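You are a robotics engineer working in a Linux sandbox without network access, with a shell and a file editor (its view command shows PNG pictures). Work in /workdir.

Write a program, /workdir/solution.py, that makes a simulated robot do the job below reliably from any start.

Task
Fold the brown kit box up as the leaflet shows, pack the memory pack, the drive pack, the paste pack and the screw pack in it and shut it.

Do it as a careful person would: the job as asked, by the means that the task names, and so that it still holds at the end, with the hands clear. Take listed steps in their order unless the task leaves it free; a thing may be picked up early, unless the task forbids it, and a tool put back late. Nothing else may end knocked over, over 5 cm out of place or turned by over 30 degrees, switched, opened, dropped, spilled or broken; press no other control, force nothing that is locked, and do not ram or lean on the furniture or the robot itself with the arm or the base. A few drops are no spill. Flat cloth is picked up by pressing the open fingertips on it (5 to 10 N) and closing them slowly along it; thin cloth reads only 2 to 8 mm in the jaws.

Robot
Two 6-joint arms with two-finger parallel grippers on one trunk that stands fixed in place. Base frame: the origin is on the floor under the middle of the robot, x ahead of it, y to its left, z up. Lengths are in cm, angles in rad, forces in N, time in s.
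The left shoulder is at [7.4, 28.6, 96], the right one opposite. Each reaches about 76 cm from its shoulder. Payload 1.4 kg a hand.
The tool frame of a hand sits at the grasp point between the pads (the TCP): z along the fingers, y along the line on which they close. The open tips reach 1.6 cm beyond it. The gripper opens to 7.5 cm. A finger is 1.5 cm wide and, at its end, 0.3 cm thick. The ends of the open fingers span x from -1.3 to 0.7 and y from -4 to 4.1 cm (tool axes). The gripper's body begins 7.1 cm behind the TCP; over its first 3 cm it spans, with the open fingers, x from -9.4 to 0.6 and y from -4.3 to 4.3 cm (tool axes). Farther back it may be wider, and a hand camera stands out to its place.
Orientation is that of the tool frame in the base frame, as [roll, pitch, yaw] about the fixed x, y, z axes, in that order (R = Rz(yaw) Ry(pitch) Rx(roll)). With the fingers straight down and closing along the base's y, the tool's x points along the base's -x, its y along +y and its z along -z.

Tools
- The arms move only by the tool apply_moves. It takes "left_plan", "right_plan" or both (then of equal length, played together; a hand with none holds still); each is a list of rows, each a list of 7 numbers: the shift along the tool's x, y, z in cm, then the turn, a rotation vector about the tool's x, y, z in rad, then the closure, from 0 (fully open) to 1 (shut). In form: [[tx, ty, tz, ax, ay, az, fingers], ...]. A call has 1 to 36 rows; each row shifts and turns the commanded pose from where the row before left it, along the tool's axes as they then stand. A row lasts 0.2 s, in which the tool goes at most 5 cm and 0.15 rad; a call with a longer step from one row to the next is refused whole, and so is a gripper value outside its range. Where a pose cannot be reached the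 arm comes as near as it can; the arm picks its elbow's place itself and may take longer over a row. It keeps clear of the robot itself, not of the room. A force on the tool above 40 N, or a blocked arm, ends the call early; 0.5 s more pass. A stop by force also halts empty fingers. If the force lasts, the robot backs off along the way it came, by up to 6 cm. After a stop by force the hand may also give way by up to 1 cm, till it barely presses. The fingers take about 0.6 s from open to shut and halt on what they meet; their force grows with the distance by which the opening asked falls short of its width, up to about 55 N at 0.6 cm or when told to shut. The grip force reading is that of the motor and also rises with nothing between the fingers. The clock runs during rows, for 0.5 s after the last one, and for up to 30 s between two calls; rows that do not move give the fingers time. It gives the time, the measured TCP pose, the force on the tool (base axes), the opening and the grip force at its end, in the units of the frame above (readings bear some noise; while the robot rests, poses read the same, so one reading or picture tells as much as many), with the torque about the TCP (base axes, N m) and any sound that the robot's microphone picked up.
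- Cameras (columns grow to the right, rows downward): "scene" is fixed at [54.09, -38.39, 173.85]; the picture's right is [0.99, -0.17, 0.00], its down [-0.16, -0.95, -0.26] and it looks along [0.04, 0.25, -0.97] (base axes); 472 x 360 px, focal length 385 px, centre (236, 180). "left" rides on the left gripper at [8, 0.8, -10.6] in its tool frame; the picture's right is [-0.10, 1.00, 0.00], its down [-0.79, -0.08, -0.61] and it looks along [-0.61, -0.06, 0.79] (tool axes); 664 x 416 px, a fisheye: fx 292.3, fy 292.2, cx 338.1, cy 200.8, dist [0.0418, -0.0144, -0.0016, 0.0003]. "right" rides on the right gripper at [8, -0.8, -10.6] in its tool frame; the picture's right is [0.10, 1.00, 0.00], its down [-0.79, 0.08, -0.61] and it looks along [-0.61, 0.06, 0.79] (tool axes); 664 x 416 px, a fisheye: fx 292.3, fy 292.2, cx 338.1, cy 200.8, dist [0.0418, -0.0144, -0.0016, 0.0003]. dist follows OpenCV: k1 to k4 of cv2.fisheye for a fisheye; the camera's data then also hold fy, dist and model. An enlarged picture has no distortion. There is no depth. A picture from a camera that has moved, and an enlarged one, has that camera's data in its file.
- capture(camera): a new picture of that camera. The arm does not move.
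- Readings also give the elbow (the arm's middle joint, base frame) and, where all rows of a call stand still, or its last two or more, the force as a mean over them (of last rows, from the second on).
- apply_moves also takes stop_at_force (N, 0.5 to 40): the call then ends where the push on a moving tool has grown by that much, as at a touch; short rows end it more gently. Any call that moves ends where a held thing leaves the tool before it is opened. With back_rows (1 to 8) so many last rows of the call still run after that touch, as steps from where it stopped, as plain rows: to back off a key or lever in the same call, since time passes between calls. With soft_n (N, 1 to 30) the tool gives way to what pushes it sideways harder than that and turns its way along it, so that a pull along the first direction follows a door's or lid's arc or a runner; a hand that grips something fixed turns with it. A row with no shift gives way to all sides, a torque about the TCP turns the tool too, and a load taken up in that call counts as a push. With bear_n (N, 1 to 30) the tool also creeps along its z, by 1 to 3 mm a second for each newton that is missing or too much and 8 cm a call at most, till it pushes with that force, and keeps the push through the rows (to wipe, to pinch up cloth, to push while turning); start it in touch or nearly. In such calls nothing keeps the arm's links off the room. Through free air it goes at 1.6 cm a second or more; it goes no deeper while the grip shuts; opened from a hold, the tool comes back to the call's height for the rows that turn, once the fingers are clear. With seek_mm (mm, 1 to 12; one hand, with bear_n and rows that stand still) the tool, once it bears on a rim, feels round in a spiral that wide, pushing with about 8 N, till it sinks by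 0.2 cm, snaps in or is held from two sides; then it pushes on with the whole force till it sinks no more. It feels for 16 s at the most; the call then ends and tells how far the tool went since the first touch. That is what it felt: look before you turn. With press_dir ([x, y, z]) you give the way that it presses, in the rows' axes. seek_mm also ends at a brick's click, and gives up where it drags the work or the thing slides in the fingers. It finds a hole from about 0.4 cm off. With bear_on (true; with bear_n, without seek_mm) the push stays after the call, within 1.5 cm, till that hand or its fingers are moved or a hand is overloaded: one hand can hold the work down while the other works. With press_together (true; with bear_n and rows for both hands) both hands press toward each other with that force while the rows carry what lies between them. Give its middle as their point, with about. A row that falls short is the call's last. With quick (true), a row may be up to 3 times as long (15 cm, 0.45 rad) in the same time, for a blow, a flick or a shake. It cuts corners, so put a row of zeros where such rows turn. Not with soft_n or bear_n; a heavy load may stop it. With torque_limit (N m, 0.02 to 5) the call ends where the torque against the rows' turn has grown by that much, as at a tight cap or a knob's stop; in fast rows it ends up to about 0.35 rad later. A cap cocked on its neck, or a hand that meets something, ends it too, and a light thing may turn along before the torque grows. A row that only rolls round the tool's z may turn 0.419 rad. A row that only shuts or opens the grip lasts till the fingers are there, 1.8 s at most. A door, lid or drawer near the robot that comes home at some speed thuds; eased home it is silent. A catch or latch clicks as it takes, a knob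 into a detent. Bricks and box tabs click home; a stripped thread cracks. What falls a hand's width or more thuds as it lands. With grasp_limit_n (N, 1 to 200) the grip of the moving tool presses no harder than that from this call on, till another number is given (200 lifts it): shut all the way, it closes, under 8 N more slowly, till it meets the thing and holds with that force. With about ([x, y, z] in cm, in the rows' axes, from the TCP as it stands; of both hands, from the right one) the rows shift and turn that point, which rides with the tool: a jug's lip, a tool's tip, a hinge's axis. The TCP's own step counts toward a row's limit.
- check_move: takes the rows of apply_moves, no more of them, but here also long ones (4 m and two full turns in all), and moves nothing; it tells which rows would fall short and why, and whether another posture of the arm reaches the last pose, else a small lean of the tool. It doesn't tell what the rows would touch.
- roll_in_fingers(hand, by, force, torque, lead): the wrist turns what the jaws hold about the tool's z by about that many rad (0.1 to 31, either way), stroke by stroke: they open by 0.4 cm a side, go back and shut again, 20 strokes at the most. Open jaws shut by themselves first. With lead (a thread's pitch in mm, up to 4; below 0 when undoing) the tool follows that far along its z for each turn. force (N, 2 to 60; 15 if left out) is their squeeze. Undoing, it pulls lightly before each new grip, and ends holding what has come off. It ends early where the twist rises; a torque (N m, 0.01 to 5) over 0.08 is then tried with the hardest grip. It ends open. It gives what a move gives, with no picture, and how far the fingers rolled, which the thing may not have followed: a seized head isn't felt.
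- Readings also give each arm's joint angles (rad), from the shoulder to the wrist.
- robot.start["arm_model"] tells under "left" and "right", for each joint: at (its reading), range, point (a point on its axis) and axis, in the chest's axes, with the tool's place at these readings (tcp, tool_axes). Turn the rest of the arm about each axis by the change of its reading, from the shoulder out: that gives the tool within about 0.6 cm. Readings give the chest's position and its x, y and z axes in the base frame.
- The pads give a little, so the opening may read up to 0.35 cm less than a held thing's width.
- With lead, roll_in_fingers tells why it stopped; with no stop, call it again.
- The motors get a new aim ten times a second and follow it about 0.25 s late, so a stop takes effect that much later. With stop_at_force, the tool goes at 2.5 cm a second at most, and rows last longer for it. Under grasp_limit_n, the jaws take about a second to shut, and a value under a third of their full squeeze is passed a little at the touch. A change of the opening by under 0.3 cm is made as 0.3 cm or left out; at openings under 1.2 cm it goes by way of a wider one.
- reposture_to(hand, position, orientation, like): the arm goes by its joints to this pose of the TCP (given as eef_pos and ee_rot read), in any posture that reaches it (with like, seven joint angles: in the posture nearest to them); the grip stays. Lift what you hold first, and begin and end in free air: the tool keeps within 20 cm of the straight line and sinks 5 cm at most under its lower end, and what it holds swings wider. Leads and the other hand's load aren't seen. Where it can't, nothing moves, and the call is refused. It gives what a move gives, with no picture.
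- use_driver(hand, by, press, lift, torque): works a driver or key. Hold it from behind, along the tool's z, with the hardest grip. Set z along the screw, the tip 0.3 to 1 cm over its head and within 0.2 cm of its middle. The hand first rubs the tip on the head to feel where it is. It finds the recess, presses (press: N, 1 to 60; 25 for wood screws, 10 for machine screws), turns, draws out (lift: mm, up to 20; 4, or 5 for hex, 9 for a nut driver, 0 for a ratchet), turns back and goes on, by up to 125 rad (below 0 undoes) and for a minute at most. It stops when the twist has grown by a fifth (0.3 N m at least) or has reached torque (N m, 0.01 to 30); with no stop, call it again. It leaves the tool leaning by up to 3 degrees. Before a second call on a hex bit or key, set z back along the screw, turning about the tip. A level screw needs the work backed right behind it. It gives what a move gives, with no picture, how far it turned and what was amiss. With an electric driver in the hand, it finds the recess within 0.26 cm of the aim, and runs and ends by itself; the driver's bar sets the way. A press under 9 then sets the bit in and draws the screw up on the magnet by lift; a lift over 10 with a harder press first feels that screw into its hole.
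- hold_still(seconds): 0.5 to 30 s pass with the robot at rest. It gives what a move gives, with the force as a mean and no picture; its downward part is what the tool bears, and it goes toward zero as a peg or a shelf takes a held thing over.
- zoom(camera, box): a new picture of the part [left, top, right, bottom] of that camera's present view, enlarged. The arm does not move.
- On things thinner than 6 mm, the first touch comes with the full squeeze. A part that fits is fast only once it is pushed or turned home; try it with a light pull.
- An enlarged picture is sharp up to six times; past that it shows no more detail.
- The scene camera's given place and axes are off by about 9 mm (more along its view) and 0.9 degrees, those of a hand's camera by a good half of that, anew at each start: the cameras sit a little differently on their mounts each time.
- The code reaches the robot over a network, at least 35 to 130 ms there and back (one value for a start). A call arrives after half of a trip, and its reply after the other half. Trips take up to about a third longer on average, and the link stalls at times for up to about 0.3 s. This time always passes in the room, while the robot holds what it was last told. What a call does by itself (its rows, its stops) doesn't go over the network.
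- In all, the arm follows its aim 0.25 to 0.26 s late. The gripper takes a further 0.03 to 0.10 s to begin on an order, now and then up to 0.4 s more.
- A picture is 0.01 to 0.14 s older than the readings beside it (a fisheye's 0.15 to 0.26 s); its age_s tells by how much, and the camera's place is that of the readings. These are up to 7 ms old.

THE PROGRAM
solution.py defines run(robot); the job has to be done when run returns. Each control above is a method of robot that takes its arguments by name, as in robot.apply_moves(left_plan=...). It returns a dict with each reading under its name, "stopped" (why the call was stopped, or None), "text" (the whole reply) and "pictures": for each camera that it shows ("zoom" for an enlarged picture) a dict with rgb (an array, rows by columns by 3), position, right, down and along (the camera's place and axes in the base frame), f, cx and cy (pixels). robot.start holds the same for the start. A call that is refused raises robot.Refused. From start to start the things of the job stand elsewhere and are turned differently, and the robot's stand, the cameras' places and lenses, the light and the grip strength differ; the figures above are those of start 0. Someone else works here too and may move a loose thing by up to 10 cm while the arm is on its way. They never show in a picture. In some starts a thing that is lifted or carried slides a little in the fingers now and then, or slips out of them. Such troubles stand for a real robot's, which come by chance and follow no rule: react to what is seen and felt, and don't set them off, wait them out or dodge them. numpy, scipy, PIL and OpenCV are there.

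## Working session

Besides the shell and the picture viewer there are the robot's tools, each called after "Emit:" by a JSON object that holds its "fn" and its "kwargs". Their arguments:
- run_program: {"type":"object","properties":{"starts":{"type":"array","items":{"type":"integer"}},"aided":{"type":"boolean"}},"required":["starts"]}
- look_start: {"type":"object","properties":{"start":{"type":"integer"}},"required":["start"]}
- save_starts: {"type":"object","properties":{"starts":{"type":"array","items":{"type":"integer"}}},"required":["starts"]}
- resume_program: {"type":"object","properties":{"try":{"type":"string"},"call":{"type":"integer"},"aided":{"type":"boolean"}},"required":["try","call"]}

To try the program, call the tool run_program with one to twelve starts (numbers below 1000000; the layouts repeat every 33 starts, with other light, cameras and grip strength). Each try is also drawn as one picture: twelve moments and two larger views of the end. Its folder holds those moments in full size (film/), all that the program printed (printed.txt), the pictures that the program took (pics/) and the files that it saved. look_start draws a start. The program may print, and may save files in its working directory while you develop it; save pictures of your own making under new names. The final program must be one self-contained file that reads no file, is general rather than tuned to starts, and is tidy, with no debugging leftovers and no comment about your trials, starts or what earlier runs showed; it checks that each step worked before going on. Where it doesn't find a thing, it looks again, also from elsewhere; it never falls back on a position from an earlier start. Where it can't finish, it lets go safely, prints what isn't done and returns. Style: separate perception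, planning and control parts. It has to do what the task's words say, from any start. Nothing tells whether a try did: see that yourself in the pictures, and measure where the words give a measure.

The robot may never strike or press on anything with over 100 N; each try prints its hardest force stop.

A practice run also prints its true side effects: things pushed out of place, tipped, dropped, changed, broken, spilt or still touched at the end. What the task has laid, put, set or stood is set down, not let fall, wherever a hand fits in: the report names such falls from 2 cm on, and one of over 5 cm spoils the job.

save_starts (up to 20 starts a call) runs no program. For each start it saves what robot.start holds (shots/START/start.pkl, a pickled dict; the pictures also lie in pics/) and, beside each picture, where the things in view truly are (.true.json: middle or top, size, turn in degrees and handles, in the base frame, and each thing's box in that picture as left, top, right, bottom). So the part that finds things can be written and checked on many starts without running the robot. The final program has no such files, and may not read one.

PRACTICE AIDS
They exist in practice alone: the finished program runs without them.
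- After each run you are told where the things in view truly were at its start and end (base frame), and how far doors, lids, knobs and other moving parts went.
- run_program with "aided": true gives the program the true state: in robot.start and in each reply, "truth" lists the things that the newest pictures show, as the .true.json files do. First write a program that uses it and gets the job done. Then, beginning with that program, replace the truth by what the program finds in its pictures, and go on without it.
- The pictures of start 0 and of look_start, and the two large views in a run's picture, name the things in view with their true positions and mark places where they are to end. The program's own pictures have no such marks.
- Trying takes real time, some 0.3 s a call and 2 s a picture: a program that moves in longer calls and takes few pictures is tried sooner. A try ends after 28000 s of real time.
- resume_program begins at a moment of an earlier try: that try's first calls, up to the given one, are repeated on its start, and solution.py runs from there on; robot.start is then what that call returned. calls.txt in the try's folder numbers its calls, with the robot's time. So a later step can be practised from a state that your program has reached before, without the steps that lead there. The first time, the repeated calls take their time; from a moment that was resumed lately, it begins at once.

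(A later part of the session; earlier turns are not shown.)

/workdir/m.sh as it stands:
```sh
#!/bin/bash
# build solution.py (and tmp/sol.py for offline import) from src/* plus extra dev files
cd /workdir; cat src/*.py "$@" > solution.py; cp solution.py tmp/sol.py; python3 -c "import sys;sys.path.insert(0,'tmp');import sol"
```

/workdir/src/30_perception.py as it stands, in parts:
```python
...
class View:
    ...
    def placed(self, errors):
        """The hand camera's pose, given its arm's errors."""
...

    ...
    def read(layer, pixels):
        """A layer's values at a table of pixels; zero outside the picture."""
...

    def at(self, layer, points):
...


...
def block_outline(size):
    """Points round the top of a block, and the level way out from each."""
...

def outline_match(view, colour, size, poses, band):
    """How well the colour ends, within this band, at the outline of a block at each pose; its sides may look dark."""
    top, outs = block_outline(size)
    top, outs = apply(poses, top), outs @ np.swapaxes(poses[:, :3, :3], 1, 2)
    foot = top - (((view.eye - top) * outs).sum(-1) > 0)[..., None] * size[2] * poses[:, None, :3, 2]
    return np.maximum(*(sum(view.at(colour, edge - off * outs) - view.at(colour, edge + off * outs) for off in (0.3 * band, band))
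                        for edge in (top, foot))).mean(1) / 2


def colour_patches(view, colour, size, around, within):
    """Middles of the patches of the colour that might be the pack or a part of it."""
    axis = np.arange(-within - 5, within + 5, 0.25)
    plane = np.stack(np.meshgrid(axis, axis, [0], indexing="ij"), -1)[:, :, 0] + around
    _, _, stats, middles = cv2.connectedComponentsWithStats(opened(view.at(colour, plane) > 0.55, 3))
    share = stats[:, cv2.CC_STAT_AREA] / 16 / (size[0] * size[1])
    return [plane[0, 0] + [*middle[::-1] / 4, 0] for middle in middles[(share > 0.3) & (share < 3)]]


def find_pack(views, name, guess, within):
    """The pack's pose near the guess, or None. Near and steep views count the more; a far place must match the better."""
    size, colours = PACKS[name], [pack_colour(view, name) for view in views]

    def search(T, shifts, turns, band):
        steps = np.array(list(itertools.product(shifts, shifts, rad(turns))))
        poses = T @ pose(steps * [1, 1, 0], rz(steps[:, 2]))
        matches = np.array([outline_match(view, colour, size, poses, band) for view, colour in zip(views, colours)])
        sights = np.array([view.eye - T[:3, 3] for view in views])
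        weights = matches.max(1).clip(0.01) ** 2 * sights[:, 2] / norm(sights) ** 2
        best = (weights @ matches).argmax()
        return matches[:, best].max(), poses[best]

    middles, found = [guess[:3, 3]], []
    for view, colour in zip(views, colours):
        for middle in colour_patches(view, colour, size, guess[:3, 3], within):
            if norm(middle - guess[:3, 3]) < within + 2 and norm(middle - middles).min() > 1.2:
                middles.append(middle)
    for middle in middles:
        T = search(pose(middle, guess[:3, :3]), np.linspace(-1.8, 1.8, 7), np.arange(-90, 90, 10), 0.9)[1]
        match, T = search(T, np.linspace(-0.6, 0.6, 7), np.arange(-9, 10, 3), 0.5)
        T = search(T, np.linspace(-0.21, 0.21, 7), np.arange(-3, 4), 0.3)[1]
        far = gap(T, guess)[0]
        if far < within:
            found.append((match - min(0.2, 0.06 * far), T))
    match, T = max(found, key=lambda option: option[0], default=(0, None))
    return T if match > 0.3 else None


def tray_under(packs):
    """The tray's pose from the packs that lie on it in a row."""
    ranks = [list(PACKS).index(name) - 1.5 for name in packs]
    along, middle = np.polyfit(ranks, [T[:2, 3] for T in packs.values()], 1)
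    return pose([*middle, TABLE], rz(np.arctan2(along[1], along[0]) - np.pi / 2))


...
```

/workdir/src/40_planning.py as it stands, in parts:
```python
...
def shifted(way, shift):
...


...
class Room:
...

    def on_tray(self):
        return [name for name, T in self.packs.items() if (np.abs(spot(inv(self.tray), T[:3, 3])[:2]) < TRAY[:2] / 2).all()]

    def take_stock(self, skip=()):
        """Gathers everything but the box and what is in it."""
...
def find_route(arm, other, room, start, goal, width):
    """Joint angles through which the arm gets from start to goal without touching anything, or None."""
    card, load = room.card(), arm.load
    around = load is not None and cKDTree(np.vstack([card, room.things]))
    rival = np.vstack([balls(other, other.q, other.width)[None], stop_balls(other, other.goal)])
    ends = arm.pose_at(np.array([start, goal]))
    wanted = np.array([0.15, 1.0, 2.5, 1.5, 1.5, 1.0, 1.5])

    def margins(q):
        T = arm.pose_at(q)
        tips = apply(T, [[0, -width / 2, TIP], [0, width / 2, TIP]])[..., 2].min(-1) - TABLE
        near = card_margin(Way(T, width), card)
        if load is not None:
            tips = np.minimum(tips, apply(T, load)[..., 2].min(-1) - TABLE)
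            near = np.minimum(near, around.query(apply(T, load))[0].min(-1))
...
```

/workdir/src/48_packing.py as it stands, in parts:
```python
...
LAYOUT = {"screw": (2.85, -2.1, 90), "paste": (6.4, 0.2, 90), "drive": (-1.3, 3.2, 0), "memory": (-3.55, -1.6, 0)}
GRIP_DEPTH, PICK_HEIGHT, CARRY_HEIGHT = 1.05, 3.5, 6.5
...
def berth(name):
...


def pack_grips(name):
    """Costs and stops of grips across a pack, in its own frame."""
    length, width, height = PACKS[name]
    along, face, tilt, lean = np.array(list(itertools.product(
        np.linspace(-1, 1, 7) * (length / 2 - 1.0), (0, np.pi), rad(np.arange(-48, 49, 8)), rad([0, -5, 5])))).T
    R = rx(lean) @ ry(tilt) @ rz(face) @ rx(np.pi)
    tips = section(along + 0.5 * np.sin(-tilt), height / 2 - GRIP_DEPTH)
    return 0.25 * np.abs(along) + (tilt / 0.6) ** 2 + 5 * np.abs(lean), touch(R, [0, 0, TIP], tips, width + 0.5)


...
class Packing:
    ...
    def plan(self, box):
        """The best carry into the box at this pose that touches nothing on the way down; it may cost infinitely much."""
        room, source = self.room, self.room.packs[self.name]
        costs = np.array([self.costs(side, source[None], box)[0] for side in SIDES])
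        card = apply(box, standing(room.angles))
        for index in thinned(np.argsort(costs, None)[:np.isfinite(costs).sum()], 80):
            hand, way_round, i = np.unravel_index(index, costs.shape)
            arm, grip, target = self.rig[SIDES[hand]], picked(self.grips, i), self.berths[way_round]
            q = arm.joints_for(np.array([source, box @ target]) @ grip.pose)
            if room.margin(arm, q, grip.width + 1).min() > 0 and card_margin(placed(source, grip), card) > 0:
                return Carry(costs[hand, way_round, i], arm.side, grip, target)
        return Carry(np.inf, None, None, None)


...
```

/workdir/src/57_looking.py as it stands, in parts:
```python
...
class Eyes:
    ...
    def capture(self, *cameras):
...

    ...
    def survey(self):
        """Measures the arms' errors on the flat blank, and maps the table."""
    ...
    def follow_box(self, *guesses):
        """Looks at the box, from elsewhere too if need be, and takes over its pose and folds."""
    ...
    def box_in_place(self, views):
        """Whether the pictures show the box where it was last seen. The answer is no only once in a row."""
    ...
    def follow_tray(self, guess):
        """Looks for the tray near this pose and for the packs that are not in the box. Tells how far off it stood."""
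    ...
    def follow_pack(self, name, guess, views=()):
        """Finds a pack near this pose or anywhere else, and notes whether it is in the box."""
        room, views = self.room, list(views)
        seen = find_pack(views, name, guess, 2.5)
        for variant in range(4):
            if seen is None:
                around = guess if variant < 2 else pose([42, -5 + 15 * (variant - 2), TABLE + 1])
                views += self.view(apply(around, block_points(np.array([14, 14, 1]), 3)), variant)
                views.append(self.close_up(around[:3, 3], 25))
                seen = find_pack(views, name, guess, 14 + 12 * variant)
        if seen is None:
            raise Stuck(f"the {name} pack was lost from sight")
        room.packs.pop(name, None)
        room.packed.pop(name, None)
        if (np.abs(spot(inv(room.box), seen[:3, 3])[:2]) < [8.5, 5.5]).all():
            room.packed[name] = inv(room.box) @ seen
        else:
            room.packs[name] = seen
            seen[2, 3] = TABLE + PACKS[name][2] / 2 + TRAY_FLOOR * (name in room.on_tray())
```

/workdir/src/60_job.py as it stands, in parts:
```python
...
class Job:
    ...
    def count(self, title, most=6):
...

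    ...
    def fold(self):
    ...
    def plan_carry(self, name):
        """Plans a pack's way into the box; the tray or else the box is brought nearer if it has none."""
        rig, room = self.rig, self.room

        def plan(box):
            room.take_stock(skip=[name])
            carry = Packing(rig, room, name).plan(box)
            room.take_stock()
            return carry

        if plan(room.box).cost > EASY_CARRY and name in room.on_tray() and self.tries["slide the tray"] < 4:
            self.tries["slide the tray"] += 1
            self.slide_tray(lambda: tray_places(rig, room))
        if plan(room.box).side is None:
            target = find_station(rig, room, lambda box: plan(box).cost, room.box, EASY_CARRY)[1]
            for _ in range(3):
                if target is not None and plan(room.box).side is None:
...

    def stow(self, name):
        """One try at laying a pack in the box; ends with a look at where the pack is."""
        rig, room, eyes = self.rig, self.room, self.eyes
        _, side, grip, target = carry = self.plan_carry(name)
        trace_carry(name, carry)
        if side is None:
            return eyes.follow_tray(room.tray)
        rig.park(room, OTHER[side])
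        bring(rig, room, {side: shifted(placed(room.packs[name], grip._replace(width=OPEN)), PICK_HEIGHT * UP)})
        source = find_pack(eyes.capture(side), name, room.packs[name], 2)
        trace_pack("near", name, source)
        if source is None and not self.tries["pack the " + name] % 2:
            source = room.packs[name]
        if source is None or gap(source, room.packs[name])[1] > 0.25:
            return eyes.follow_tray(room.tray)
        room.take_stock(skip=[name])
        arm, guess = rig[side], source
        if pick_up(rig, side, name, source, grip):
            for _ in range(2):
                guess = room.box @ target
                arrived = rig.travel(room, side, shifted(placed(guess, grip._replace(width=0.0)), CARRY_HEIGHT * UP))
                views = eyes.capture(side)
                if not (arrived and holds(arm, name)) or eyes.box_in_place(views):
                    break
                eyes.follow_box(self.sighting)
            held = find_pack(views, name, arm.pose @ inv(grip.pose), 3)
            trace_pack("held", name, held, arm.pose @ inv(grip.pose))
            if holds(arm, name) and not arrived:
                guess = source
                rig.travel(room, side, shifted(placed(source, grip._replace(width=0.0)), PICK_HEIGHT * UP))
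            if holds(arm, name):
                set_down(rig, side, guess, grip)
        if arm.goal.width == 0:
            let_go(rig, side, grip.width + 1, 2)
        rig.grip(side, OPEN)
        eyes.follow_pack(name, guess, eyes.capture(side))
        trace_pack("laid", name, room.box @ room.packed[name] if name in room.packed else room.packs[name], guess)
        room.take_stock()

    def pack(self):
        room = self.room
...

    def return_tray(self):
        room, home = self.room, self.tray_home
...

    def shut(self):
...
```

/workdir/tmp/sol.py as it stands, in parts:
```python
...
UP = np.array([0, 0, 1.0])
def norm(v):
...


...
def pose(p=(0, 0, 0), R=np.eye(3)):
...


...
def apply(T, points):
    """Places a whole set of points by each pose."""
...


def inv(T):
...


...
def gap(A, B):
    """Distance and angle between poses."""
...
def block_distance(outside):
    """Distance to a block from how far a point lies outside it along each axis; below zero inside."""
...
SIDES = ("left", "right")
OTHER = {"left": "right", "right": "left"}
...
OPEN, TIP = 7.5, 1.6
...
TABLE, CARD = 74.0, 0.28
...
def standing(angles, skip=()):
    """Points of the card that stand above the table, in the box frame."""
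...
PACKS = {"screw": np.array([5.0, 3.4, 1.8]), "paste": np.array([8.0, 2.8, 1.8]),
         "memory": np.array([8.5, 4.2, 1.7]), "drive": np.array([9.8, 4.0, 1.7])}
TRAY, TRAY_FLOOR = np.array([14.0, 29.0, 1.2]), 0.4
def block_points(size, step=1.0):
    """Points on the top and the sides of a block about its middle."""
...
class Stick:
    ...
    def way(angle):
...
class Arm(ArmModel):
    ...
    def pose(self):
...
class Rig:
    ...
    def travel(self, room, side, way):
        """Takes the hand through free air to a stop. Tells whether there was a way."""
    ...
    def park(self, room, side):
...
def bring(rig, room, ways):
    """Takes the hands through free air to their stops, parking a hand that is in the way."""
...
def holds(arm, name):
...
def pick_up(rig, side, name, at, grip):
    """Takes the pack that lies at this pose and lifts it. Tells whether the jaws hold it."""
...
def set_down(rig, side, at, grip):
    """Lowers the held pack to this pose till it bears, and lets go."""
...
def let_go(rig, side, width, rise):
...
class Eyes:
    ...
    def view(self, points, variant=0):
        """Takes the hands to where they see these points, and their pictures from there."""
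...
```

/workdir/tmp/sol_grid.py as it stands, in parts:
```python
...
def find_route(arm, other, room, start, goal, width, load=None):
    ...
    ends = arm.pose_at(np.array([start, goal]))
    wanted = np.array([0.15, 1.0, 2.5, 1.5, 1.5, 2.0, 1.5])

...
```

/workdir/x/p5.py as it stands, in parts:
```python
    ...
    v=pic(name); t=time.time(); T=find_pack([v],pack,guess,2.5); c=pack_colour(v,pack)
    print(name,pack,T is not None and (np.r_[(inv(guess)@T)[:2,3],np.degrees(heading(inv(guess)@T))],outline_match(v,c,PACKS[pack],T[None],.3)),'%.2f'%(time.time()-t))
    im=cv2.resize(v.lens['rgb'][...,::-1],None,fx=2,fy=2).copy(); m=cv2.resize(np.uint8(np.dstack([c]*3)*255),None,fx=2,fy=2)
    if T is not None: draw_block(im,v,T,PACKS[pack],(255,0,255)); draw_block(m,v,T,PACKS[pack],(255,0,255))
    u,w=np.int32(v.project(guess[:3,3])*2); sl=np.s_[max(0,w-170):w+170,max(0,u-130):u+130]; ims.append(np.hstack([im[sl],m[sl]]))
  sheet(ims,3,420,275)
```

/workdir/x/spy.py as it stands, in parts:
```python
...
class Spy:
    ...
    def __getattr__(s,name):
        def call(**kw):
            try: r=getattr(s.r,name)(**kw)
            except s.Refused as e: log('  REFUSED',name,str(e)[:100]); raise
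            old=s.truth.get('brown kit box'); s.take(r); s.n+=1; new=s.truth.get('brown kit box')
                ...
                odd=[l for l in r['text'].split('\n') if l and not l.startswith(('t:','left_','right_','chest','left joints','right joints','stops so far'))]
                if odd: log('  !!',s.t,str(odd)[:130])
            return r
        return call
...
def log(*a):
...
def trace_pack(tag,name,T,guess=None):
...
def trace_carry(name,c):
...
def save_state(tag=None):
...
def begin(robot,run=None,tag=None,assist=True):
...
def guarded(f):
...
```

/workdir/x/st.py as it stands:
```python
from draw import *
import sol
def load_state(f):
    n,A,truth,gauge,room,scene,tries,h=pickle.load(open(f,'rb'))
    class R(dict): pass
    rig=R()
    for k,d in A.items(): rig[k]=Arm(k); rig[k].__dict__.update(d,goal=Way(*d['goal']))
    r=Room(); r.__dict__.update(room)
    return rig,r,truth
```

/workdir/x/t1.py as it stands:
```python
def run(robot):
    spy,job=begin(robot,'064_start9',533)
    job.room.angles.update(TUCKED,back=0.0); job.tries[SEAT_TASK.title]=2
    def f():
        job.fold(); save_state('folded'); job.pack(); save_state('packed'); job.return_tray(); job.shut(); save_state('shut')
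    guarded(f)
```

```bash
cd /workdir; python3 - <<'E'
p='src/30_perception.py'; s=open(p).read()
old=s[s.index('def outline_match'):s.index('def colour_patches')]
new='''def outline_match(view, colour, size, poses, band):
    """How well the colour ends, within this band, at the outline of a block at each pose, and how sharp its top's edges are."""
    top, outs = block_outline(size)
    top, outs = apply(poses, top), outs @ np.swapaxes(poses[:, :3, :3], 1, 2)
    foot = top - (((view.eye - top) * outs).sum(-1) > 0)[..., None] * size[2] * poses[:, None, :3, 2]
    ends = [sum(view.at(colour, edge - off * outs) - view.at(colour, edge + off * outs) for off in (0.3 * band, band)) / 2
            for edge in (top, foot)]
    contrast = np.sqrt(view.at(view.contrast, top) @ [1, 0, 1])
    return np.maximum(*ends).mean(1), (contrast / (contrast + 0.05) + 0.3 * ends[1]).mean(1)


'''
s=s.replace(old,new)
s=s.replace('''        matches = np.array([outline_match(view, colour, size, poses, band) for view, colour in zip(views, colours)])
''','''        matches, sharp = np.swapaxes([outline_match(view, colour, size, poses, band) for view, colour in zip(views, colours)], 0, 1)
''').replace("best = (weights @ matches).argmax()","best = (weights @ (matches + (band < 0.6) * sharp)).argmax()")
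s=s.replace('''        match, T = search(T, np.linspace(-0.6, 0.6, 7), np.arange(-9, 10, 3), 0.5)
''','''        match, T = search(T, np.linspace(-0.9, 0.9, 11), np.arange(-9, 10, 3), 0.5)
''').replace("return T if match > 0.3 else None","return T if match > 0.22 else None")
open(p,'w').write(s)
E
./m.sh x/spy.py x/t1.py; cd x; sed -i 's/,outline_match(v,c,PACKS\[pack\],T\[None\],.3))/,outline_match(v,c,PACKS[pack],T[None],.5)[0])/; s/ims.append(np.hstack(\[im\[sl\],m\[sl\]\]))/ims.append(im[sl])/; s/sheet(ims,3,420,275)/sheet(ims[:8],4,260,340)/' p5.py; OPENBLAS_NUM_THREADS=1 timeout 100 python3 p5.py
```

```text
762_right screw (array([-0.44, -0.13,  1.  ]), array([0.49], dtype=float32)) 0.10
833_right drive (array([-0.77,  0.18,  1.  ]), array([0.7], dtype=float32)) 0.08
861_right drive (array([-0.42, -0.35, -0.  ]), array([0.6], dtype=float32)) 0.08
866_left drive (array([-0.31, -0.6 , -1.  ]), array([0.71], dtype=float32)) 0.08
866_left paste False 0.07
787_right screw (array([0.03, 0.18, 0.  ]), array([0.72], dtype=float32)) 0.06
814_right paste (array([-0.6, -0. ,  0. ]), array([0.99], dtype=float32)) 0.06
861_right screw (array([-0.71,  0.49, 89.  ]), array([0.28], dtype=float32)) 0.06
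861_right memory False 0.08
```

View /workdir/tmp/s.png

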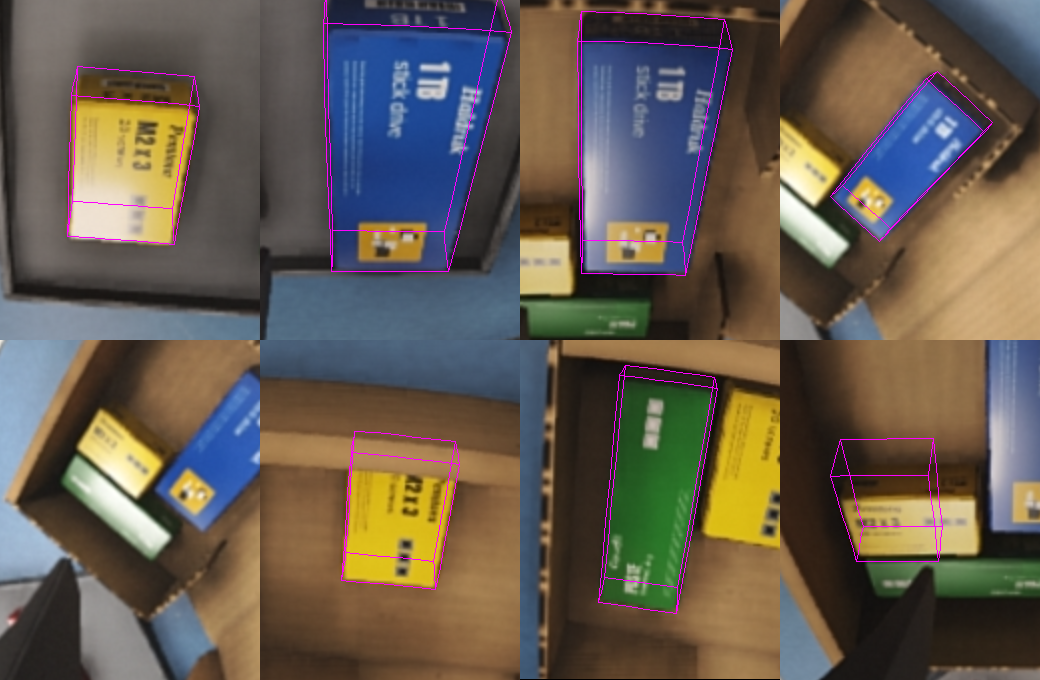

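```bash
cd /workdir; python3 - <<'E'
p='src/30_perception.py'; s=open(p).read()
old=s[s.index('    middles, found = [guess[:3, 3]], []'):s.index('def tray_under')]
new='''    middles, found = [guess[:3, 3]], []
    for view, colour in zip(views, colours):
        for middle in colour_patches(view, colour, size, guess[:3, 3], within):
            if norm(middle - guess[:3, 3]) < within + 2 and norm(middle - middles).min() > 1.2:
                middles.append(middle)
    for middle, turned in [(middles[0], 20)] + [(middle, 90) for middle in middles]:
        T = search(pose(middle, guess[:3, :3]), np.linspace(-1.8, 1.8, 7), np.arange(-turned, turned + 1, 10), 0.9)[1]
        match, T = search(T, np.linspace(-0.9, 0.9, 11), np.arange(-9, 10, 3), 0.5)
        T = search(T, np.linspace(-0.21, 0.21, 7), np.arange(-3, 4), 0.3)[1]
        far, angle = gap(T, guess)
        if far < within:
            found.append((match - min(0.2, 0.06 * far + 0.2 * angle), T))
    match, T = max(found, key=lambda option: option[0], default=(0, None))
    return T if match > 0.22 else None


'''
s=s.replace(old,new); open(p,'w').write(s)

p='src/48_packing.py'; s=open(p).read()
s=s.replace('''def pack_grips(name):''','''def lies_well(name, T, waiting):
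    """Whether a pack at this pose in the box leaves room for wings, flap and back wall, and for the packs still waiting."""
    points = apply(T, block_points(PACKS[name]))
    left = [block_distance(np.abs(apply(inv(berth(other)), points)[:, :2]) - PACKS[other][:2] / 2).min() for other in waiting]
    return (np.abs(points[:, :2] - [0, 0.3]) < [8.55, 5.6]).all() and min(left, default=0) > -0.25


def pack_grips(name):''')
s=s.replace('''        card = apply(box, standing(room.angles))
        for index in thinned''','''        card = apply(box, np.vstack([standing(room.angles)] + [apply(T, block_points(PACKS[other], 0.6))
                                                               for other, T in room.packed.items() if other != self.name]))
        for index in thinned''')
s=s.replace("        room, source = self.room, self.room.packs[self.name]\n","        room, source = self.room, self.room.pack_pose(self.name)\n")
open(p,'w').write(s)

p='src/40_planning.py'; s=open(p).read()
s=s.replace('''    def on_tray(self):''','''    def pack_pose(self, name):
        return self.box @ self.packed[name] if name in self.packed else self.packs[name]

    def on_tray(self):''')
s=s.replace("wanted = np.array([0.15, 1.0, 2.5, 1.5, 1.5, 1.0, 1.5])","wanted = np.array([0.15, 1.0, 2.5, 1.5, 1.5, 2.0, 1.5])")
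open(p,'w').write(s)

p='src/57_looking.py'; s=open(p).read()
s=s.replace('''            room.packed[name] = inv(room.box) @ seen
        else:
            room.packs[name] = seen
            seen[2, 3] = TABLE + PACKS[name][2] / 2 + TRAY_FLOOR * (name in room.on_tray())''','''            room.packed[name] = inv(room.box) @ seen
            room.packed[name][2, 3] = CARD + PACKS[name][2] / 2
        else:
            room.packs[name] = seen
            seen[2, 3] = TABLE + PACKS[name][2] / 2 + TRAY_FLOOR * (name in room.on_tray())''')
open(p,'w').write(s)

p='src/60_job.py'; s=open(p).read()
old=s[s.index('    def stow(self, name):'):s.index('    def return_tray')]
new='''    def stow(self, name):
        """One try at laying a pack in its berth; ends with a look at where the pack is."""
        rig, room, eyes = self.rig, self.room, self.eyes
        _, side, grip, target = carry = self.plan_carry(name)
        trace_carry(name, carry)
        if side is None:
            return eyes.follow_tray(room.tray)
        rig.park(room, OTHER[side])
        known = room.pack_pose(name)
        bring(rig, room, {side: shifted(placed(known, grip._replace(width=OPEN if name in room.packs else grip.width + 1)),
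                                        PICK_HEIGHT * UP)})
        source = find_pack(eyes.capture(side), name, known, 2)
        trace_pack("near", name, source, known)
        if source is None and not self.tries["pack the " + name] % 2:
            source = known
        if source is None or gap(source, known)[1] > 0.25:
            eyes.follow_pack(name, known)
            return eyes.follow_tray(room.tray)
        room.take_stock(skip=[name])
        guess = self.deliver(name, source, carry) if pick_up(rig, side, name, source, grip) else source
        if rig[side].goal.width == 0:
            let_go(rig, side, grip.width + 1, 2)
        eyes.follow_pack(name, guess, eyes.capture(side))
        trace_pack("laid", name, room.pack_pose(name), guess)
        room.take_stock()

    def deliver(self, name, source, carry):
        """Takes a held pack to its berth, or back if there is no way. Gives the pose at which to look for it."""
        rig, room, eyes = self.rig, self.room, self.eyes
        _, side, grip, target = carry
        for _ in range(2):
            goal = room.box @ target
            arrived = rig.travel(room, side, shifted(placed(goal, grip._replace(width=0.0)), CARRY_HEIGHT * UP))
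            views = eyes.capture(side)
            if not (arrived and holds(rig[side], name)) or eyes.box_in_place(views):
                break
            eyes.follow_box(self.sighting)
        if holds(rig[side], name):
            meant = rig[side].pose @ inv(grip.pose)
            seen = find_pack(views, name, meant, 3)
            trace_pack("held", name, seen, meant)
            slid = 0 if seen is None else (inv(meant) @ seen)[0, 3]
            if not arrived:
                goal = source
                rig.travel(room, side, shifted(placed(goal, grip._replace(width=0.0)), PICK_HEIGHT * UP))
            set_down(rig, side, goal @ pose([np.clip(slid, -0.4, 0.4) - slid, 0, 0]), grip)
        return goal

    def next_pack(self):
        """A pack that lies badly in the box and has had few tries, or else the next one that waits."""
        room = self.room
        astray = [name for name, T in room.packed.items() if self.tries["pack the " + name] < 3 and not lies_well(name, T, room.packs)]
        return next(iter(astray + [name for name in LAYOUT if name in room.packs]), None)

    def pack(self):
        self.eyes.follow_tray(self.room.tray)
        for name in iter(self.next_pack, None):
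            self.count("pack the " + name)
            self.stow(name)

'''
s=s.replace(old,new)
s=s.replace("if plan(room.box).side is None:\n            target = find_station","if name in room.packs and plan(room.box).side is None:\n            target = find_station")
open(p,'w').write(s)

p='x/spy.py'; s=open(p).read()
s=s.replace('''                if odd: log('  !!',s.t,str(odd)[:130])
''','''                if odd: log('  !!',s.t,s.n,str(odd)[2:150].replace('the commanded pose is now the measured one','').replace('out of reach, approached as far as the arm can','OOR'))
                if 'other arm' in r['text']:
                    with open('armarm.txt','a') as f: print(repr((s.n,r['left_joint angles'],r['right_joint angles'],r['left_grip_width'],r['right_grip_width'],odd)),file=f)
''')
s=s.replace("log('  REFUSED',name,str(e)[:100])","log('  . REFUSED',name,str(e)[:100])")
open(p,'w').write(s)
E
cat > x/t1.py <<'E'
def run(robot):
    spy,job=begin(robot)
    def f():
        job.eyes.survey(); job.fold(); save_state('folded'); job.pack(); save_state('packed'); job.return_tray(); job.shut(); save_state('shut')
        for side in SIDES: job.rig.park(job.room,side)
        log('DONE',f't={spy.t:.0f} real={time.time()-spy.t0:.0f}')
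    guarded(f)
E
./m.sh x/spy.py x/t1.py; cd x; PACK=1 OPENBLAS_NUM_THREADS=1 timeout 500 python3 mock.py 9 0
```

```text
 9 t 98 T0 M0 NP0 NT0 cpu 18  screw right 0.2 61.3,-8.8,-46.4 -> 61.3,-14.8,13.6  paste right 2.5  drive right 1.5  memory right 2.0 61.3,-14.8,13.6 -> 61.3,-8.8,-46.4
 0 t 66 T0 M0 NP0 NT0 cpu 14  screw right 3.8  paste right 3.6  drive right 1.7  memory right 2.5
```

Emit:
{"fn": "run_program", "kwargs": {"starts": [0,20,13,4], "aided": true}}

```text
start 0: the program ran to its end; ended at 915 s after 516 calls; force stops 0; side effects: none; picture: runs/066_start0/film.png
truly, at the start (base frame, cm): brown kit box middle [39.6, 8.0, 74.1], turned -42.0 degrees; memory pack middle [65.2, -14.8, 75.2], turned 29.0 degrees; brown kit box inside top [39.7, 8.1, 74.3], turned -42.0 degrees; drive pack middle [61.8, -8.6, 75.2], turned 29.0 degrees; paste pack middle [68.7, -20.9, 75.3], turned 29.0 degrees; screw pack middle [71.9, -26.7, 75.3], turned 29.0 degrees; brown kit box left front ear middle [25.2, 9.1, 74.1], turned to -0.0 degrees (shut 90.0, open 0.0); brown kit box front wall middle [33.9, 1.5, 74.1], turned to -0.0 degrees (shut 90.0, open 0.0); brown kit box wall top middle [32.1, -0.5, 74.1], turned to -0.0 degrees (shut 90.0, open 0.0); brown kit box inner wall middle [30.3, -2.5, 74.1], turned to -0.0 degrees (shut 90.0, open 0.0); brown kit box left side middle [30.9, 15.6, 74.1], turned to 0.0 degrees (shut 90.0, open 0.0); brown kit box left back ear middle [36.6, 22.0, 74.1], turned to 0.0 degrees (shut 90.0, open 0.0); brown kit box right front ear middle [42.5, -6.2, 74.1], turned to -0.0 degrees (shut 90.0, open 0.0); brown kit box back wall middle [45.3, 14.4, 74.1], turned to -0.0 degrees (shut 90.0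, open 0.0); brown kit box right side middle [48.3, 0.3, 74.1], turned to 0.0 degrees (shut 90.0, open 0.0); brown kit box left lid wing middle [43.0, 27.6, 74.1], turned to 0.0 degrees (shut 90.0, open 0.0)
truly, at the end (base frame, cm): brown kit box middle [40.7, 6.0, 74.2], turned -21.0 degrees; memory pack middle [65.2, -14.8, 75.2], turned 29.0 degrees; brown kit box inside top [40.7, 6.2, 74.3], turned -21.0 degrees; drive pack middle [61.8, -8.6, 75.2], turned 29.0 degrees; paste pack middle [68.7, -20.9, 75.3], turned 29.0 degrees; screw pack middle [71.9, -26.7, 75.3], turned 29.0 degrees; brown kit box left front ear middle [28.1, 1.6, 76.4], turned to -12.6 degrees (shut 90.0, open 0.0); brown kit box left side middle [31.8, 9.5, 76.5], turned to 81.6 degrees (shut 90.0, open 0.0); brown kit box left back ear middle [36.5, 14.1, 76.9], turned to 85.7 degrees (shut 90.0, open 0.0); brown kit box left lid wing middle [37.0, 25.3, 75.8], turned to 0.2 degrees (shut 90.0, open 0.0); brown kit box front wall middle [37.5, -2.0, 74.2], turned to 0.2 degrees (shut 90.0, open 0.0); brown kit box wall top middle [36.5, -4.5, 74.2], turned to -0.1 degrees (shut 90.0, open 0.0); brown kit box inner wall middle [35.6, -7.0, 74.2], turned to -0.0 degrees (shut 90.0, open 0.0); brown kit box right front ear middle [45.0, -3.3, 77.3], turned to 65.0 degrees (shut 90.0, open 0.0); brown kit box lid middle [46.6, 21.3, 75.8], turned to 16.5 degrees (shut 90.0, open 0.0); brown kit box lid flap middle [49.3, 28.1, 77.9], turned to 1.1 degrees (shut 90.0, open 0.0)
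truly, parts that move: brown kit box left front ear turns from 90 (shut) to 0 (open) degrees: -0 at the start, -27.7 to 0.3 on the way, -12.6 at the end; brown kit box front wall turns from 90 (shut) to 0 (open) degrees: -0 at the start, -0 to 0.4 on the way, 0.2 at the end; brown kit box wall top turns from 90 (shut) to 0 (open) degrees: -0 at the start, -0.1 to -0 on the way, -0.1 at the end; brown kit box inner wall turns from 90 (shut) to 0 (open) degrees: -0 at the start, -0 to -0 on the way, -0 at the end; brown kit box left side turns from 90 (shut) to 0 (open) degrees: 0 at the start, 0 to 146.1 on the way, 81.6 at the end; brown kit box left back ear turns from 90 (shut) to 0 (open) degrees: 0 at the start, -27.6 to 146 on the way, 85.7 at the end; brown kit box right front ear turns from 90 (shut) to 0 (open) degrees: -0 at the start, -27.9 to 112.5 on the way, 65 at the end; brown kit box back wall turns from 90 (shut) to 0 (open) degrees: -0 at the start, -2.1 to 12.7 on the way, -0 at the end
failed

start 20: the program ran to its end; ended at 1939 s after 1080 calls; force stops 0; side effects: none; picture: runs/066_start20/film.png
truly, at the start (base frame, cm): brown kit box middle [39.0, 14.3, 74.1], turned -50.0 degrees; memory pack middle [58.3, -4.3, 75.2], turned -43.0 degrees; brown kit box inside top [39.2, 14.4, 74.3], turned -50.0 degrees; drive pack middle [63.1, 0.8, 75.2], turned -43.0 degrees; paste pack middle [53.5, -9.4, 75.3], turned -43.0 degrees; screw pack middle [48.9, -14.3, 75.3], turned -43.0 degrees; brown kit box left side middle [31.5, 23.1, 74.1], turned to 0.0 degrees (shut 90.0, open 0.0); brown kit box front wall middle [32.5, 8.8, 74.1], turned to -0.0 degrees (shut 90.0, open 0.0); brown kit box back wall middle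 [45.6, 19.9, 74.1], turned to -0.0 degrees (shut 90.0, open 0.0); brown kit box left front ear middle [24.9, 17.5, 74.1], turned to -0.0 degrees (shut 90.0, open 0.0); brown kit box left back ear middle [38.0, 28.6, 74.1], turned to 0.0 degrees (shut 90.0, open 0.0); brown kit box wall top middle [30.4, 7.0, 74.1], turned to -0.0 degrees (shut 90.0, open 0.0); brown kit box inner wall middle [28.4, 5.2, 74.1], turned to -0.0 degrees (shut 90.0, open 0.0); brown kit box right side middle [46.5, 5.5, 74.1], turned to 0.0 degrees (shut 90.0, open 0.0); brown kit box lid middle [51.7, 25.1, 74.1], turned to -0.0 degrees (shut 90.0, open 0.0); brown kit box right front ear middle [39.9, -0.1, 74.1], turned to -0.0 degrees (shut 90.0, open 0.0)
truly, at the end (base frame, cm): brown kit box middle [39.0, 3.9, 74.1], turned -42.0 degrees; memory pack middle [35.0, 3.6, 75.1], turned -39.0 degrees; brown kit box inside top [39.1, 4.0, 74.3], turned -42.0 degrees; drive pack middle [39.0, 5.9, 75.1], turned -37.0 degrees; paste pack middle [43.7, -2.1, 75.2], turned 48.0 degrees; screw pack middle [39.6, -0.2, 75.2], turned 53.0 degrees; brown kit box lid flap middle [43.9, 9.2, 87.7], turned to 64.9 degrees (shut 90.0, open 0.0); brown kit box left lid wing middle [38.3, 15.5, 81.6], turned to 100.9 degrees (shut 90.0, open 0.0); brown kit box lid middle [45.7, 11.2, 81.5], turned to 76.0 degrees (shut 90.0, open 0.0); brown kit box right lid wing middle [50.7, 4.1, 81.6], turned to 97.2 degrees (shut 90.0, open 0.0); brown kit box left back ear middle [38.3, 12.6, 76.5], turned to 87.6 degrees (shut 90.0, open 0.0); brown kit box back wall middle [44.7, 10.1, 75.0], turned to 21.6 degrees (shut 90.0, open 0.0); brown kit box left side middle [32.3, 10.0, 76.6], turned to 90.5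 degrees (shut 90.0, open 0.0); brown kit box wall top middle [35.1, -0.4, 79.0], turned to 82.8 degrees (shut 90.0, open 0.0); brown kit box right back ear middle [48.1, 4.1, 76.6], turned to 80.2 degrees (shut 90.0, open 0.0); brown kit box front wall middle [34.8, -0.7, 76.6], turned to 89.4 degrees (shut 90.0, open 0.0)
truly, parts that move: brown kit box left side turns from 90 (shut) to 0 (open) degrees: 0 at the start, 0 to 142.3 on the way, 90.5 at the end; brown kit box front wall turns from 90 (shut) to 0 (open) degrees: -0 at the start, -0 to 91.9 on the way, 89.4 at the end; brown kit box back wall turns from 90 (shut) to 0 (open) degrees: -0 at the start, -1.8 to 45.9 on the way, 21.6 at the end; brown kit box left front ear turns from 90 (shut) to 0 (open) degrees: -0 at the start, -17.2 to 153.4 on the way, 89.6 at the end; brown kit box left back ear turns from 90 (shut) to 0 (open) degrees: 0 at the start, -17.1 to 149 on the way, 87.6 at the end; brown kit box wall top turns from 90 (shut) to 0 (open) degrees: -0 at the start, -0 to 97.2 on the way, 82.8 at the end; brown kit box inner wall turns from 90 (shut) to 0 (open) degrees: -0 at the start, -0 to 102.3 on the way, 96.3 at the end; brown kit box right side turns from 90 (shut) to 0 (open) degrees: 0 at the start, 0 to 148.3 on the way, 88.9 at the end
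failed

start 13: the program ran to its end; ended at 1413 s after 739 calls; force stops 2, the hardest at 42 N; side effects: none; picture: runs/066_start13/film.png
truly, at the start (base frame, cm): brown kit box middle [33.3, 13.7, 74.1], turned -19.0 degrees; memory pack middle [58.7, 3.7, 75.2], turned -29.0 degrees; brown kit box inside top [33.4, 13.9, 74.3], turned -19.0 degrees; drive pack middle [62.1, 9.9, 75.2], turned -29.0 degrees; paste pack middle [55.4, -2.4, 75.3], turned -29.0 degrees; screw pack middle [52.1, -8.3, 75.3], turned -29.0 degrees; brown kit box left side middle [22.4, 17.5, 74.1], turned to 0.0 degrees (shut 90.0, open 0.0); brown kit box back wall middle [36.2, 21.8, 74.1], turned to -0.0 degrees (shut 90.0, open 0.0); brown kit box left back ear middle [25.3, 25.6, 74.1], turned to 0.0 degrees (shut 90.0, open 0.0); brown kit box front wall middle [30.5, 5.6, 74.1], turned to -0.0 degrees (shut 90.0, open 0.0); brown kit box left front ear middle [19.5, 9.3, 74.1], turned to -0.0 degrees (shut 90.0, open 0.0); brown kit box wall top middle [29.6, 3.0, 74.1], turned to -0.0 degrees (shut 90.0, open 0.0); brown kit box lid middle [38.8, 29.4, 74.1], turned to -0.0 degrees (shut 90.0, open 0.0); brown kit box left lid wing middle [29.1, 33.1, 74.1], turned to 0.0 degrees (shut 90.0, open 0.0); brown kit box right side middle [44.2, 9.9, 74.1], turned to 0.0 degrees (shut 90.0, open 0.0); brown kit box inner wall middle [28.7, 0.5, 74.1], turned to -0.0 degrees (shut 90.0, open 0.0)
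truly, at the end (base frame, cm): brown kit box middle [37.6, 5.8, 74.1], turned -27.0 degrees; memory pack middle [56.8, 5.2, 75.2], turned -26.0 degrees; brown kit box inside top [37.7, 5.9, 74.3], turned -27.0 degrees; drive pack middle [40.6, 7.6, 76.8], turned -26.0 degrees; paste pack middle [43.0, 3.7, 75.2], turned -115.0 degrees; screw pack middle [39.3, 3.3, 75.2], turned 64.0 degrees; goods tray middle [55.1, 2.2, 74.6], turned -26.0 degrees; brown kit box right lid wing middle [51.6, 14.3, 81.3], turned to 94.3 degrees (shut 90.0, open 0.0); brown kit box right back ear middle [46.1, 8.3, 76.5], turned to 85.0 degrees (shut 90.0, open 0.0); brown kit box right side middle [45.8, 1.7, 76.6], turned to 90.6 degrees (shut 90.0, open 0.0); brown kit box right front ear middle [40.5, -2.2, 76.5], turned to 89.6 degrees (shut 90.0, open 0.0); brown kit box back wall middle [41.4, 13.2, 75.1], turned to 23.9 degrees (shut 90.0, open 0.0); brown kit box lid middle [44.3, 19.0, 79.8], turned to 16.6 degrees (shut 90.0, open 0.0); brown kit box lid flap middle [46.0, 22.3, 85.3], turned to 69.4 degrees (shut 90.0, open 0.0); brown kit box inner wall middle [35.2, 0.9, 76.7], turned to 97.7 degrees (shut 90.0, open 0.0); brown kit box wall top middle [35.0, 0.6, 79.0], turned to 81.3 degrees (shut 90.0, open 0.0)
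truly, parts that move: brown kit box left side turns from 90 (shut) to 0 (open) degrees: 0 at the start, 0 to 145.8 on the way, 88.8 at the end; brown kit box back wall turns from 90 (shut) to 0 (open) degrees: -0 at the start, -1.8 to 63.5 on the way, 23.9 at the end; brown kit box left back ear turns from 90 (shut) to 0 (open) degrees: 0 at the start, -27 to 147.9 on the way, 83.3 at the end; brown kit box front wall turns from 90 (shut) to 0 (open) degrees: -0 at the start, -0.1 to 90.7 on the way, 89.5 at the end; brown kit box left front ear turns from 90 (shut) to 0 (open) degrees: -0 at the start, -27 to 154.4 on the way, 89.6 at the end; brown kit box wall top turns from 90 (shut) to 0 (open) degrees: -0 at the start, -0 to 97.2 on the way, 81.3 at the end; brown kit box lid turns from 90 (shut) to 0 (open) degrees: -0 at the start, -0 to 53.9 on the way, 16.6 at the end; brown kit box left lid wing turns from 90 (shut) to 0 (open) degrees: 0 at the start, 0 to 156.5 on the way, 92.3 at the end
failed

start 4: the program ran to its end; ended at 2018 s after 1056 calls; force stops 0; side effects: none; picture: runs/066_start4/film.png
truly, at the start (base frame, cm): brown kit box middle [27.9, 20.1, 74.1], turned -28.0 degrees; memory pack middle [52.6, 5.0, 75.2], turned -39.0 degrees; brown kit box inside top [28.0, 20.3, 74.3], turned -28.0 degrees; drive pack middle [57.0, 10.4, 75.2], turned -39.0 degrees; paste pack middle [48.1, -0.5, 75.3], turned -39.0 degrees; screw pack middle [43.9, -5.7, 75.3], turned -39.0 degrees; brown kit box back wall middle [32.0, 27.7, 74.1], turned to -0.0 degrees (shut 90.0, open 0.0); brown kit box right back ear middle [42.1, 22.1, 74.1], turned to 0.0 degrees (shut 90.0, open 0.0); brown kit box right side middle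 [38.1, 14.6, 74.1], turned to 0.0 degrees (shut 90.0, open 0.0); brown kit box lid middle [35.8, 34.8, 74.1], turned to -0.0 degrees (shut 90.0, open 0.0); brown kit box right lid wing middle [45.1, 30.0, 74.1], turned to 0.0 degrees (shut 90.0, open 0.0); brown kit box left back ear middle [21.8, 33.1, 74.1], turned to 0.0 degrees (shut 90.0, open 0.0); brown kit box front wall middle [23.8, 12.6, 74.1], turned to -0.0 degrees (shut 90.0, open 0.0); brown kit box lid flap middle [39.4, 41.4, 74.1], turned to 0.0 degrees (shut 90.0, open 0.0); brown kit box right front ear middle [33.9, 6.9, 74.1], turned to -0.0 degrees (shut 90.0, open 0.0); brown kit box left side middle [17.7, 25.6, 74.1], turned to 0.0 degrees (shut 90.0, open 0.0)
truly, at the end (base frame, cm): brown kit box middle [33.0, 14.6, 74.1], turned -25.0 degrees; memory pack middle [29.2, 14.2, 75.1], turned 155.0 degrees; brown kit box inside top [33.0, 14.7, 74.3], turned -25.0 degrees; drive pack middle [33.5, 17.8, 75.1], turned 155.0 degrees; paste pack middle [38.9, 12.5, 75.2], turned -115.0 degrees; screw pack middle [34.9, 11.4, 75.2], turned 65.0 degrees; brown kit box lid middle [33.4, 15.4, 80.0], turned to 82.5 degrees (shut 90.0, open 0.0); brown kit box left lid wing middle [25.2, 18.5, 78.4], turned to 91.2 degrees (shut 90.0, open 0.0); brown kit box left back ear middle [29.5, 22.6, 76.6], turned to 89.3 degrees (shut 90.0, open 0.0); brown kit box wall top middle [30.5, 9.2, 79.0], turned to 83.3 degrees (shut 90.0, open 0.0); brown kit box lid flap middle [30.9, 10.1, 79.2], turned to 93.0 degrees (shut 90.0, open 0.0); brown kit box back wall middle [35.6, 20.3, 76.6], turned to 86.4 degrees (shut 90.0, open 0.0); brown kit box left side middle [24.6, 18.4, 76.6], turned to 88.9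 degrees (shut 90.0, open 0.0); brown kit box front wall middle [30.4, 9.0, 76.6], turned to 89.4 degrees (shut 90.0, open 0.0); brown kit box inner wall middle [30.7, 9.6, 76.7], turned to 95.8 degrees (shut 90.0, open 0.0); brown kit box right back ear middle [41.3, 17.2, 76.6], turned to 89.3 degrees (shut 90.0, open 0.0)
truly, parts that move: brown kit box back wall turns from 90 (shut) to 0 (open) degrees: -0 at the start, -1.8 to 86.4 on the way, 86.4 at the end; brown kit box right back ear turns from 90 (shut) to 0 (open) degrees: 0 at the start, -27.9 to 147.1 on the way, 89.3 at the end; brown kit box right side turns from 90 (shut) to 0 (open) degrees: 0 at the start, 0 to 146.4 on the way, 89.6 at the end; brown kit box lid turns from 90 (shut) to 0 (open) degrees: -0 at the start, -0 to 83 on the way, 82.5 at the end; brown kit box right lid wing turns from 90 (shut) to 0 (open) degrees: 0 at the start, 0 to 158.2 on the way, 92.9 at the end; brown kit box left back ear turns from 90 (shut) to 0 (open) degrees: 0 at the start, -26.5 to 151.8 on the way, 89.3 at the end; brown kit box front wall turns from 90 (shut) to 0 (open) degrees: -0 at the start, -0 to 90.8 on the way, 89.4 at the end; brown kit box lid flap turns from 90 (shut) to 0 (open) degrees: 0 at the start, 0 to 114.1 on the way, 93 at the end
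failed
```

```bash
cd /workdir; for s in 0 20 13 4; do stat -c '%n %w %y' runs/066_start$s/log.txt | cut -c1-110; done; cat > lg.sh <<'E'
#!/bin/bash
# lg.sh RUNDIR-PREFIX : short log
grep -h -v -E '^  \. |^# state|JUMP' /workdir/runs/$1*/log.txt | sed -E 's/front=(89|90) top=[0-9]+ inner=[0-9]+/T/; s/ \| ERR $//; s/ d [-0-9.,]+ \[/ [/; s/side/s/g; s/heel/h/g; s/ear([LR])/e\1/g; s/wing/w/g; s/ real=[0-9]+//' | cut -c1-${W:-170}
E
./lg.sh 066_start0
```

```text
runs/066_start0/log.txt 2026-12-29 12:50:29.764731872 +0000 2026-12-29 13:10:30.012775740 +0000
runs/066_start20/log.txt 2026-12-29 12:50:34.992732063 +0000 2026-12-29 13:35:15.268830025 +0000
runs/066_start13/log.txt 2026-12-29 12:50:38.824732203 +0000 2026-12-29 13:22:23.596801821 +0000
runs/066_start4/log.txt 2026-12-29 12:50:40.176732252 +0000 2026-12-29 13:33:55.832827122 +0000
survey 19 views; gauge -0.9,-0.4,0.7 box 38.6,8.1,-41.3 ['screw', 'paste', 'memory', 'drive']
TASK lift the lid left cost 1.9 z 0.2,-0.1,-1.0 hold 3.0,-3.5,-15.3 t=96
 look75 0.39 [39.6,7.9,-41] lid=11
TASK fold lid to 66 left cost 1.2 z 0.6,-0.0,-0.8 hold -3.0,-0.0,-8.0 t=148
 look97 0.40 [39.5,7.9,-41] lid=19
TASK fold sR to 88 right cost 1.9 z -0.4,0.7,-0.6 hold 0.0,3.5,-10.1 t=181
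 look130 0.40 [39.0,8.3,-41] lid=16
TASK fold sR to 88 right cost 1.8 z -0.4,0.7,-0.6 hold -0.0,0.0,-9.6 t=232
 look163 0.40 [38.6,8.6,-41] lid=16
TASK fold sR to 88 right cost 1.9 z -0.4,0.7,-0.6 hold 0.0,-3.5,-10.1 t=281
 look196 0.40 [38.3,8.9,-41] lid=16
TASK fold sR to 88 right cost 1.9 z -0.4,0.7,-0.6 hold -0.0,3.5,-10.1 t=331
 look224 0.41 [38.0,9.1,-41] lid=16 sR=40
TASK fold sL to 88 left cost 2.5 z 0.6,-0.4,-0.7 hold 0.0,3.5,-9.6 t=378
 look256 0.40 [38.3,8.5,-42] lid=16 sR=40
TASK fold sL to 88 left cost 2.2 z 0.6,-0.4,-0.7 hold -0.0,0.0,-10.2 t=434
 look280 0.39 [38.8,8.2,-43] lid=16 sL=37 sR=39
TASK fold sR to 147 right cost 1.2 z -0.2,0.3,-0.9 hold -6.0,3.5,-8.3 t=483
 look306 0.39 [38.7,8.2,-43] lid=16 sL=37 sR=87 eR=-13 hR=-13 | ERR hR-3
TASK fold sL to 147 left cost 1.3 z 0.3,-0.2,-0.9 hold 3.0,-3.5,-8.1 t=525
 look333 0.40 [38.8,8.2,-43] lid=16 sL=86 eL=-13 hL=-13 sR=87 eR=-13 hR=-13 | ERR hR-3
TASK fold hL left cost 2.5 z 0.3,-0.2,-0.9 hold 3.0,-3.5,-8.0 t=575
 look358 0.40 [38.8,8.2,-43] lid=16 sL=80 eL=-13 hL=86 sR=87 eR=-13 hR=-13
move 40.0,6.0,-21.0 via 40.0,6.0,-21.0 pinch {'l': [-10.0, -0.0]}
 look372 0.40 [40.7,6.0,-21] lid=16 sL=82 eL=-13 hL=86 sR=87 eR=-13 hR=-13
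TASK fold eR right cost 3.0 z -0.3,0.5,-0.8 hold -0.0,3.5,-8.0 t=663
 look401 0.41 [40.7,6.0,-21] lid=16 sL=82 eL=-13 hL=86 sR=82 eR=60 hR=-13
TASK fold eR right cost 2.4 z -0.3,0.5,-0.8 hold -3.0,3.5,-8.0 t=705
 look422 0.41 [40.7,6.0,-21] lid=16 sL=82 eL=-13 hL=86 sR=80 eR=65 hR=-13
TASK fold eR right cost 2.3 z -0.3,0.5,-0.8 hold 3.0,3.5,-8.0 t=743
  !! 749.7 423 left hand OOR: row 14 (row 14: the arm would meet the other arm; short by 0.9 cm and 0.0 rad)']
  !! 751.3 425 left hand OOR: row 1 (row 1: the arm would meet the other arm; short by 0.5 cm and 0.0 rad)']
  !! 752.9 427 left hand OOR: row 1 (row 1: the arm would meet the other arm; short by 0.3 cm and 0.0 rad)']
 look449 0.41 [40.7,6.0,-21] lid=16 sL=82 eL=-13 hL=86 sR=74 eR=65 hR=-13
TASK fold eR right cost 2.3 z -0.3,0.5,-0.8 hold -0.0,3.5,-8.0 t=790
 look473 0.41 [40.7,6.0,-21] lid=16 sL=82 eL=-13 hL=86 sR=72 eR=65 hR=-13
TASK fold eR right cost 2.3 z -0.3,0.5,-0.8 hold -3.0,3.5,-8.0 t=831
 look494 0.41 [40.7,6.0,-21] lid=16 sL=82 eL=-13 hL=86 sR=71 eR=65 hR=-13
TASK fold eR right cost 2.3 z -0.3,0.5,-0.8 hold -0.0,3.5,-8.0 t=869
 look516 0.41 [40.7,6.0,-21] lid=16 sL=82 eL=-13 hL=86 sR=71 eR=65 hR=-13
Traceback (most recent call last):
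  File "solution.py", line 2737, in guarded
    try: f()
         ~^^
  File "solution.py", line 2742, in f
    job.eyes.survey(); job.fold(); save_state('folded'); job.pack(); save_state('packed'); job.return_tray(); job.shut(); save_state('shut')
                       ~~~~~~~~^^
  File "solution.py", line 2506, in fold
    self.attempt(wall_tasks(self.room.angles))
    ~~~~~~~~~~~~^^^^^^^^^^^^^^^^^^^^^^^^^^^^^^
  File "solution.py", line 2728, in attempt2
    save_state(); attempt(tasks)
                  ~~~~~~~^^^^^^^
  File "solution.py", line 2497, in attempt
    self.count(task.title)
    ~~~~~~~~~~^^^^^^^^^^^^
  File "solution.py", line 2471, in count
    raise Stuck("could not " + title)
<run_path>.Stuck: could not fold eR
```

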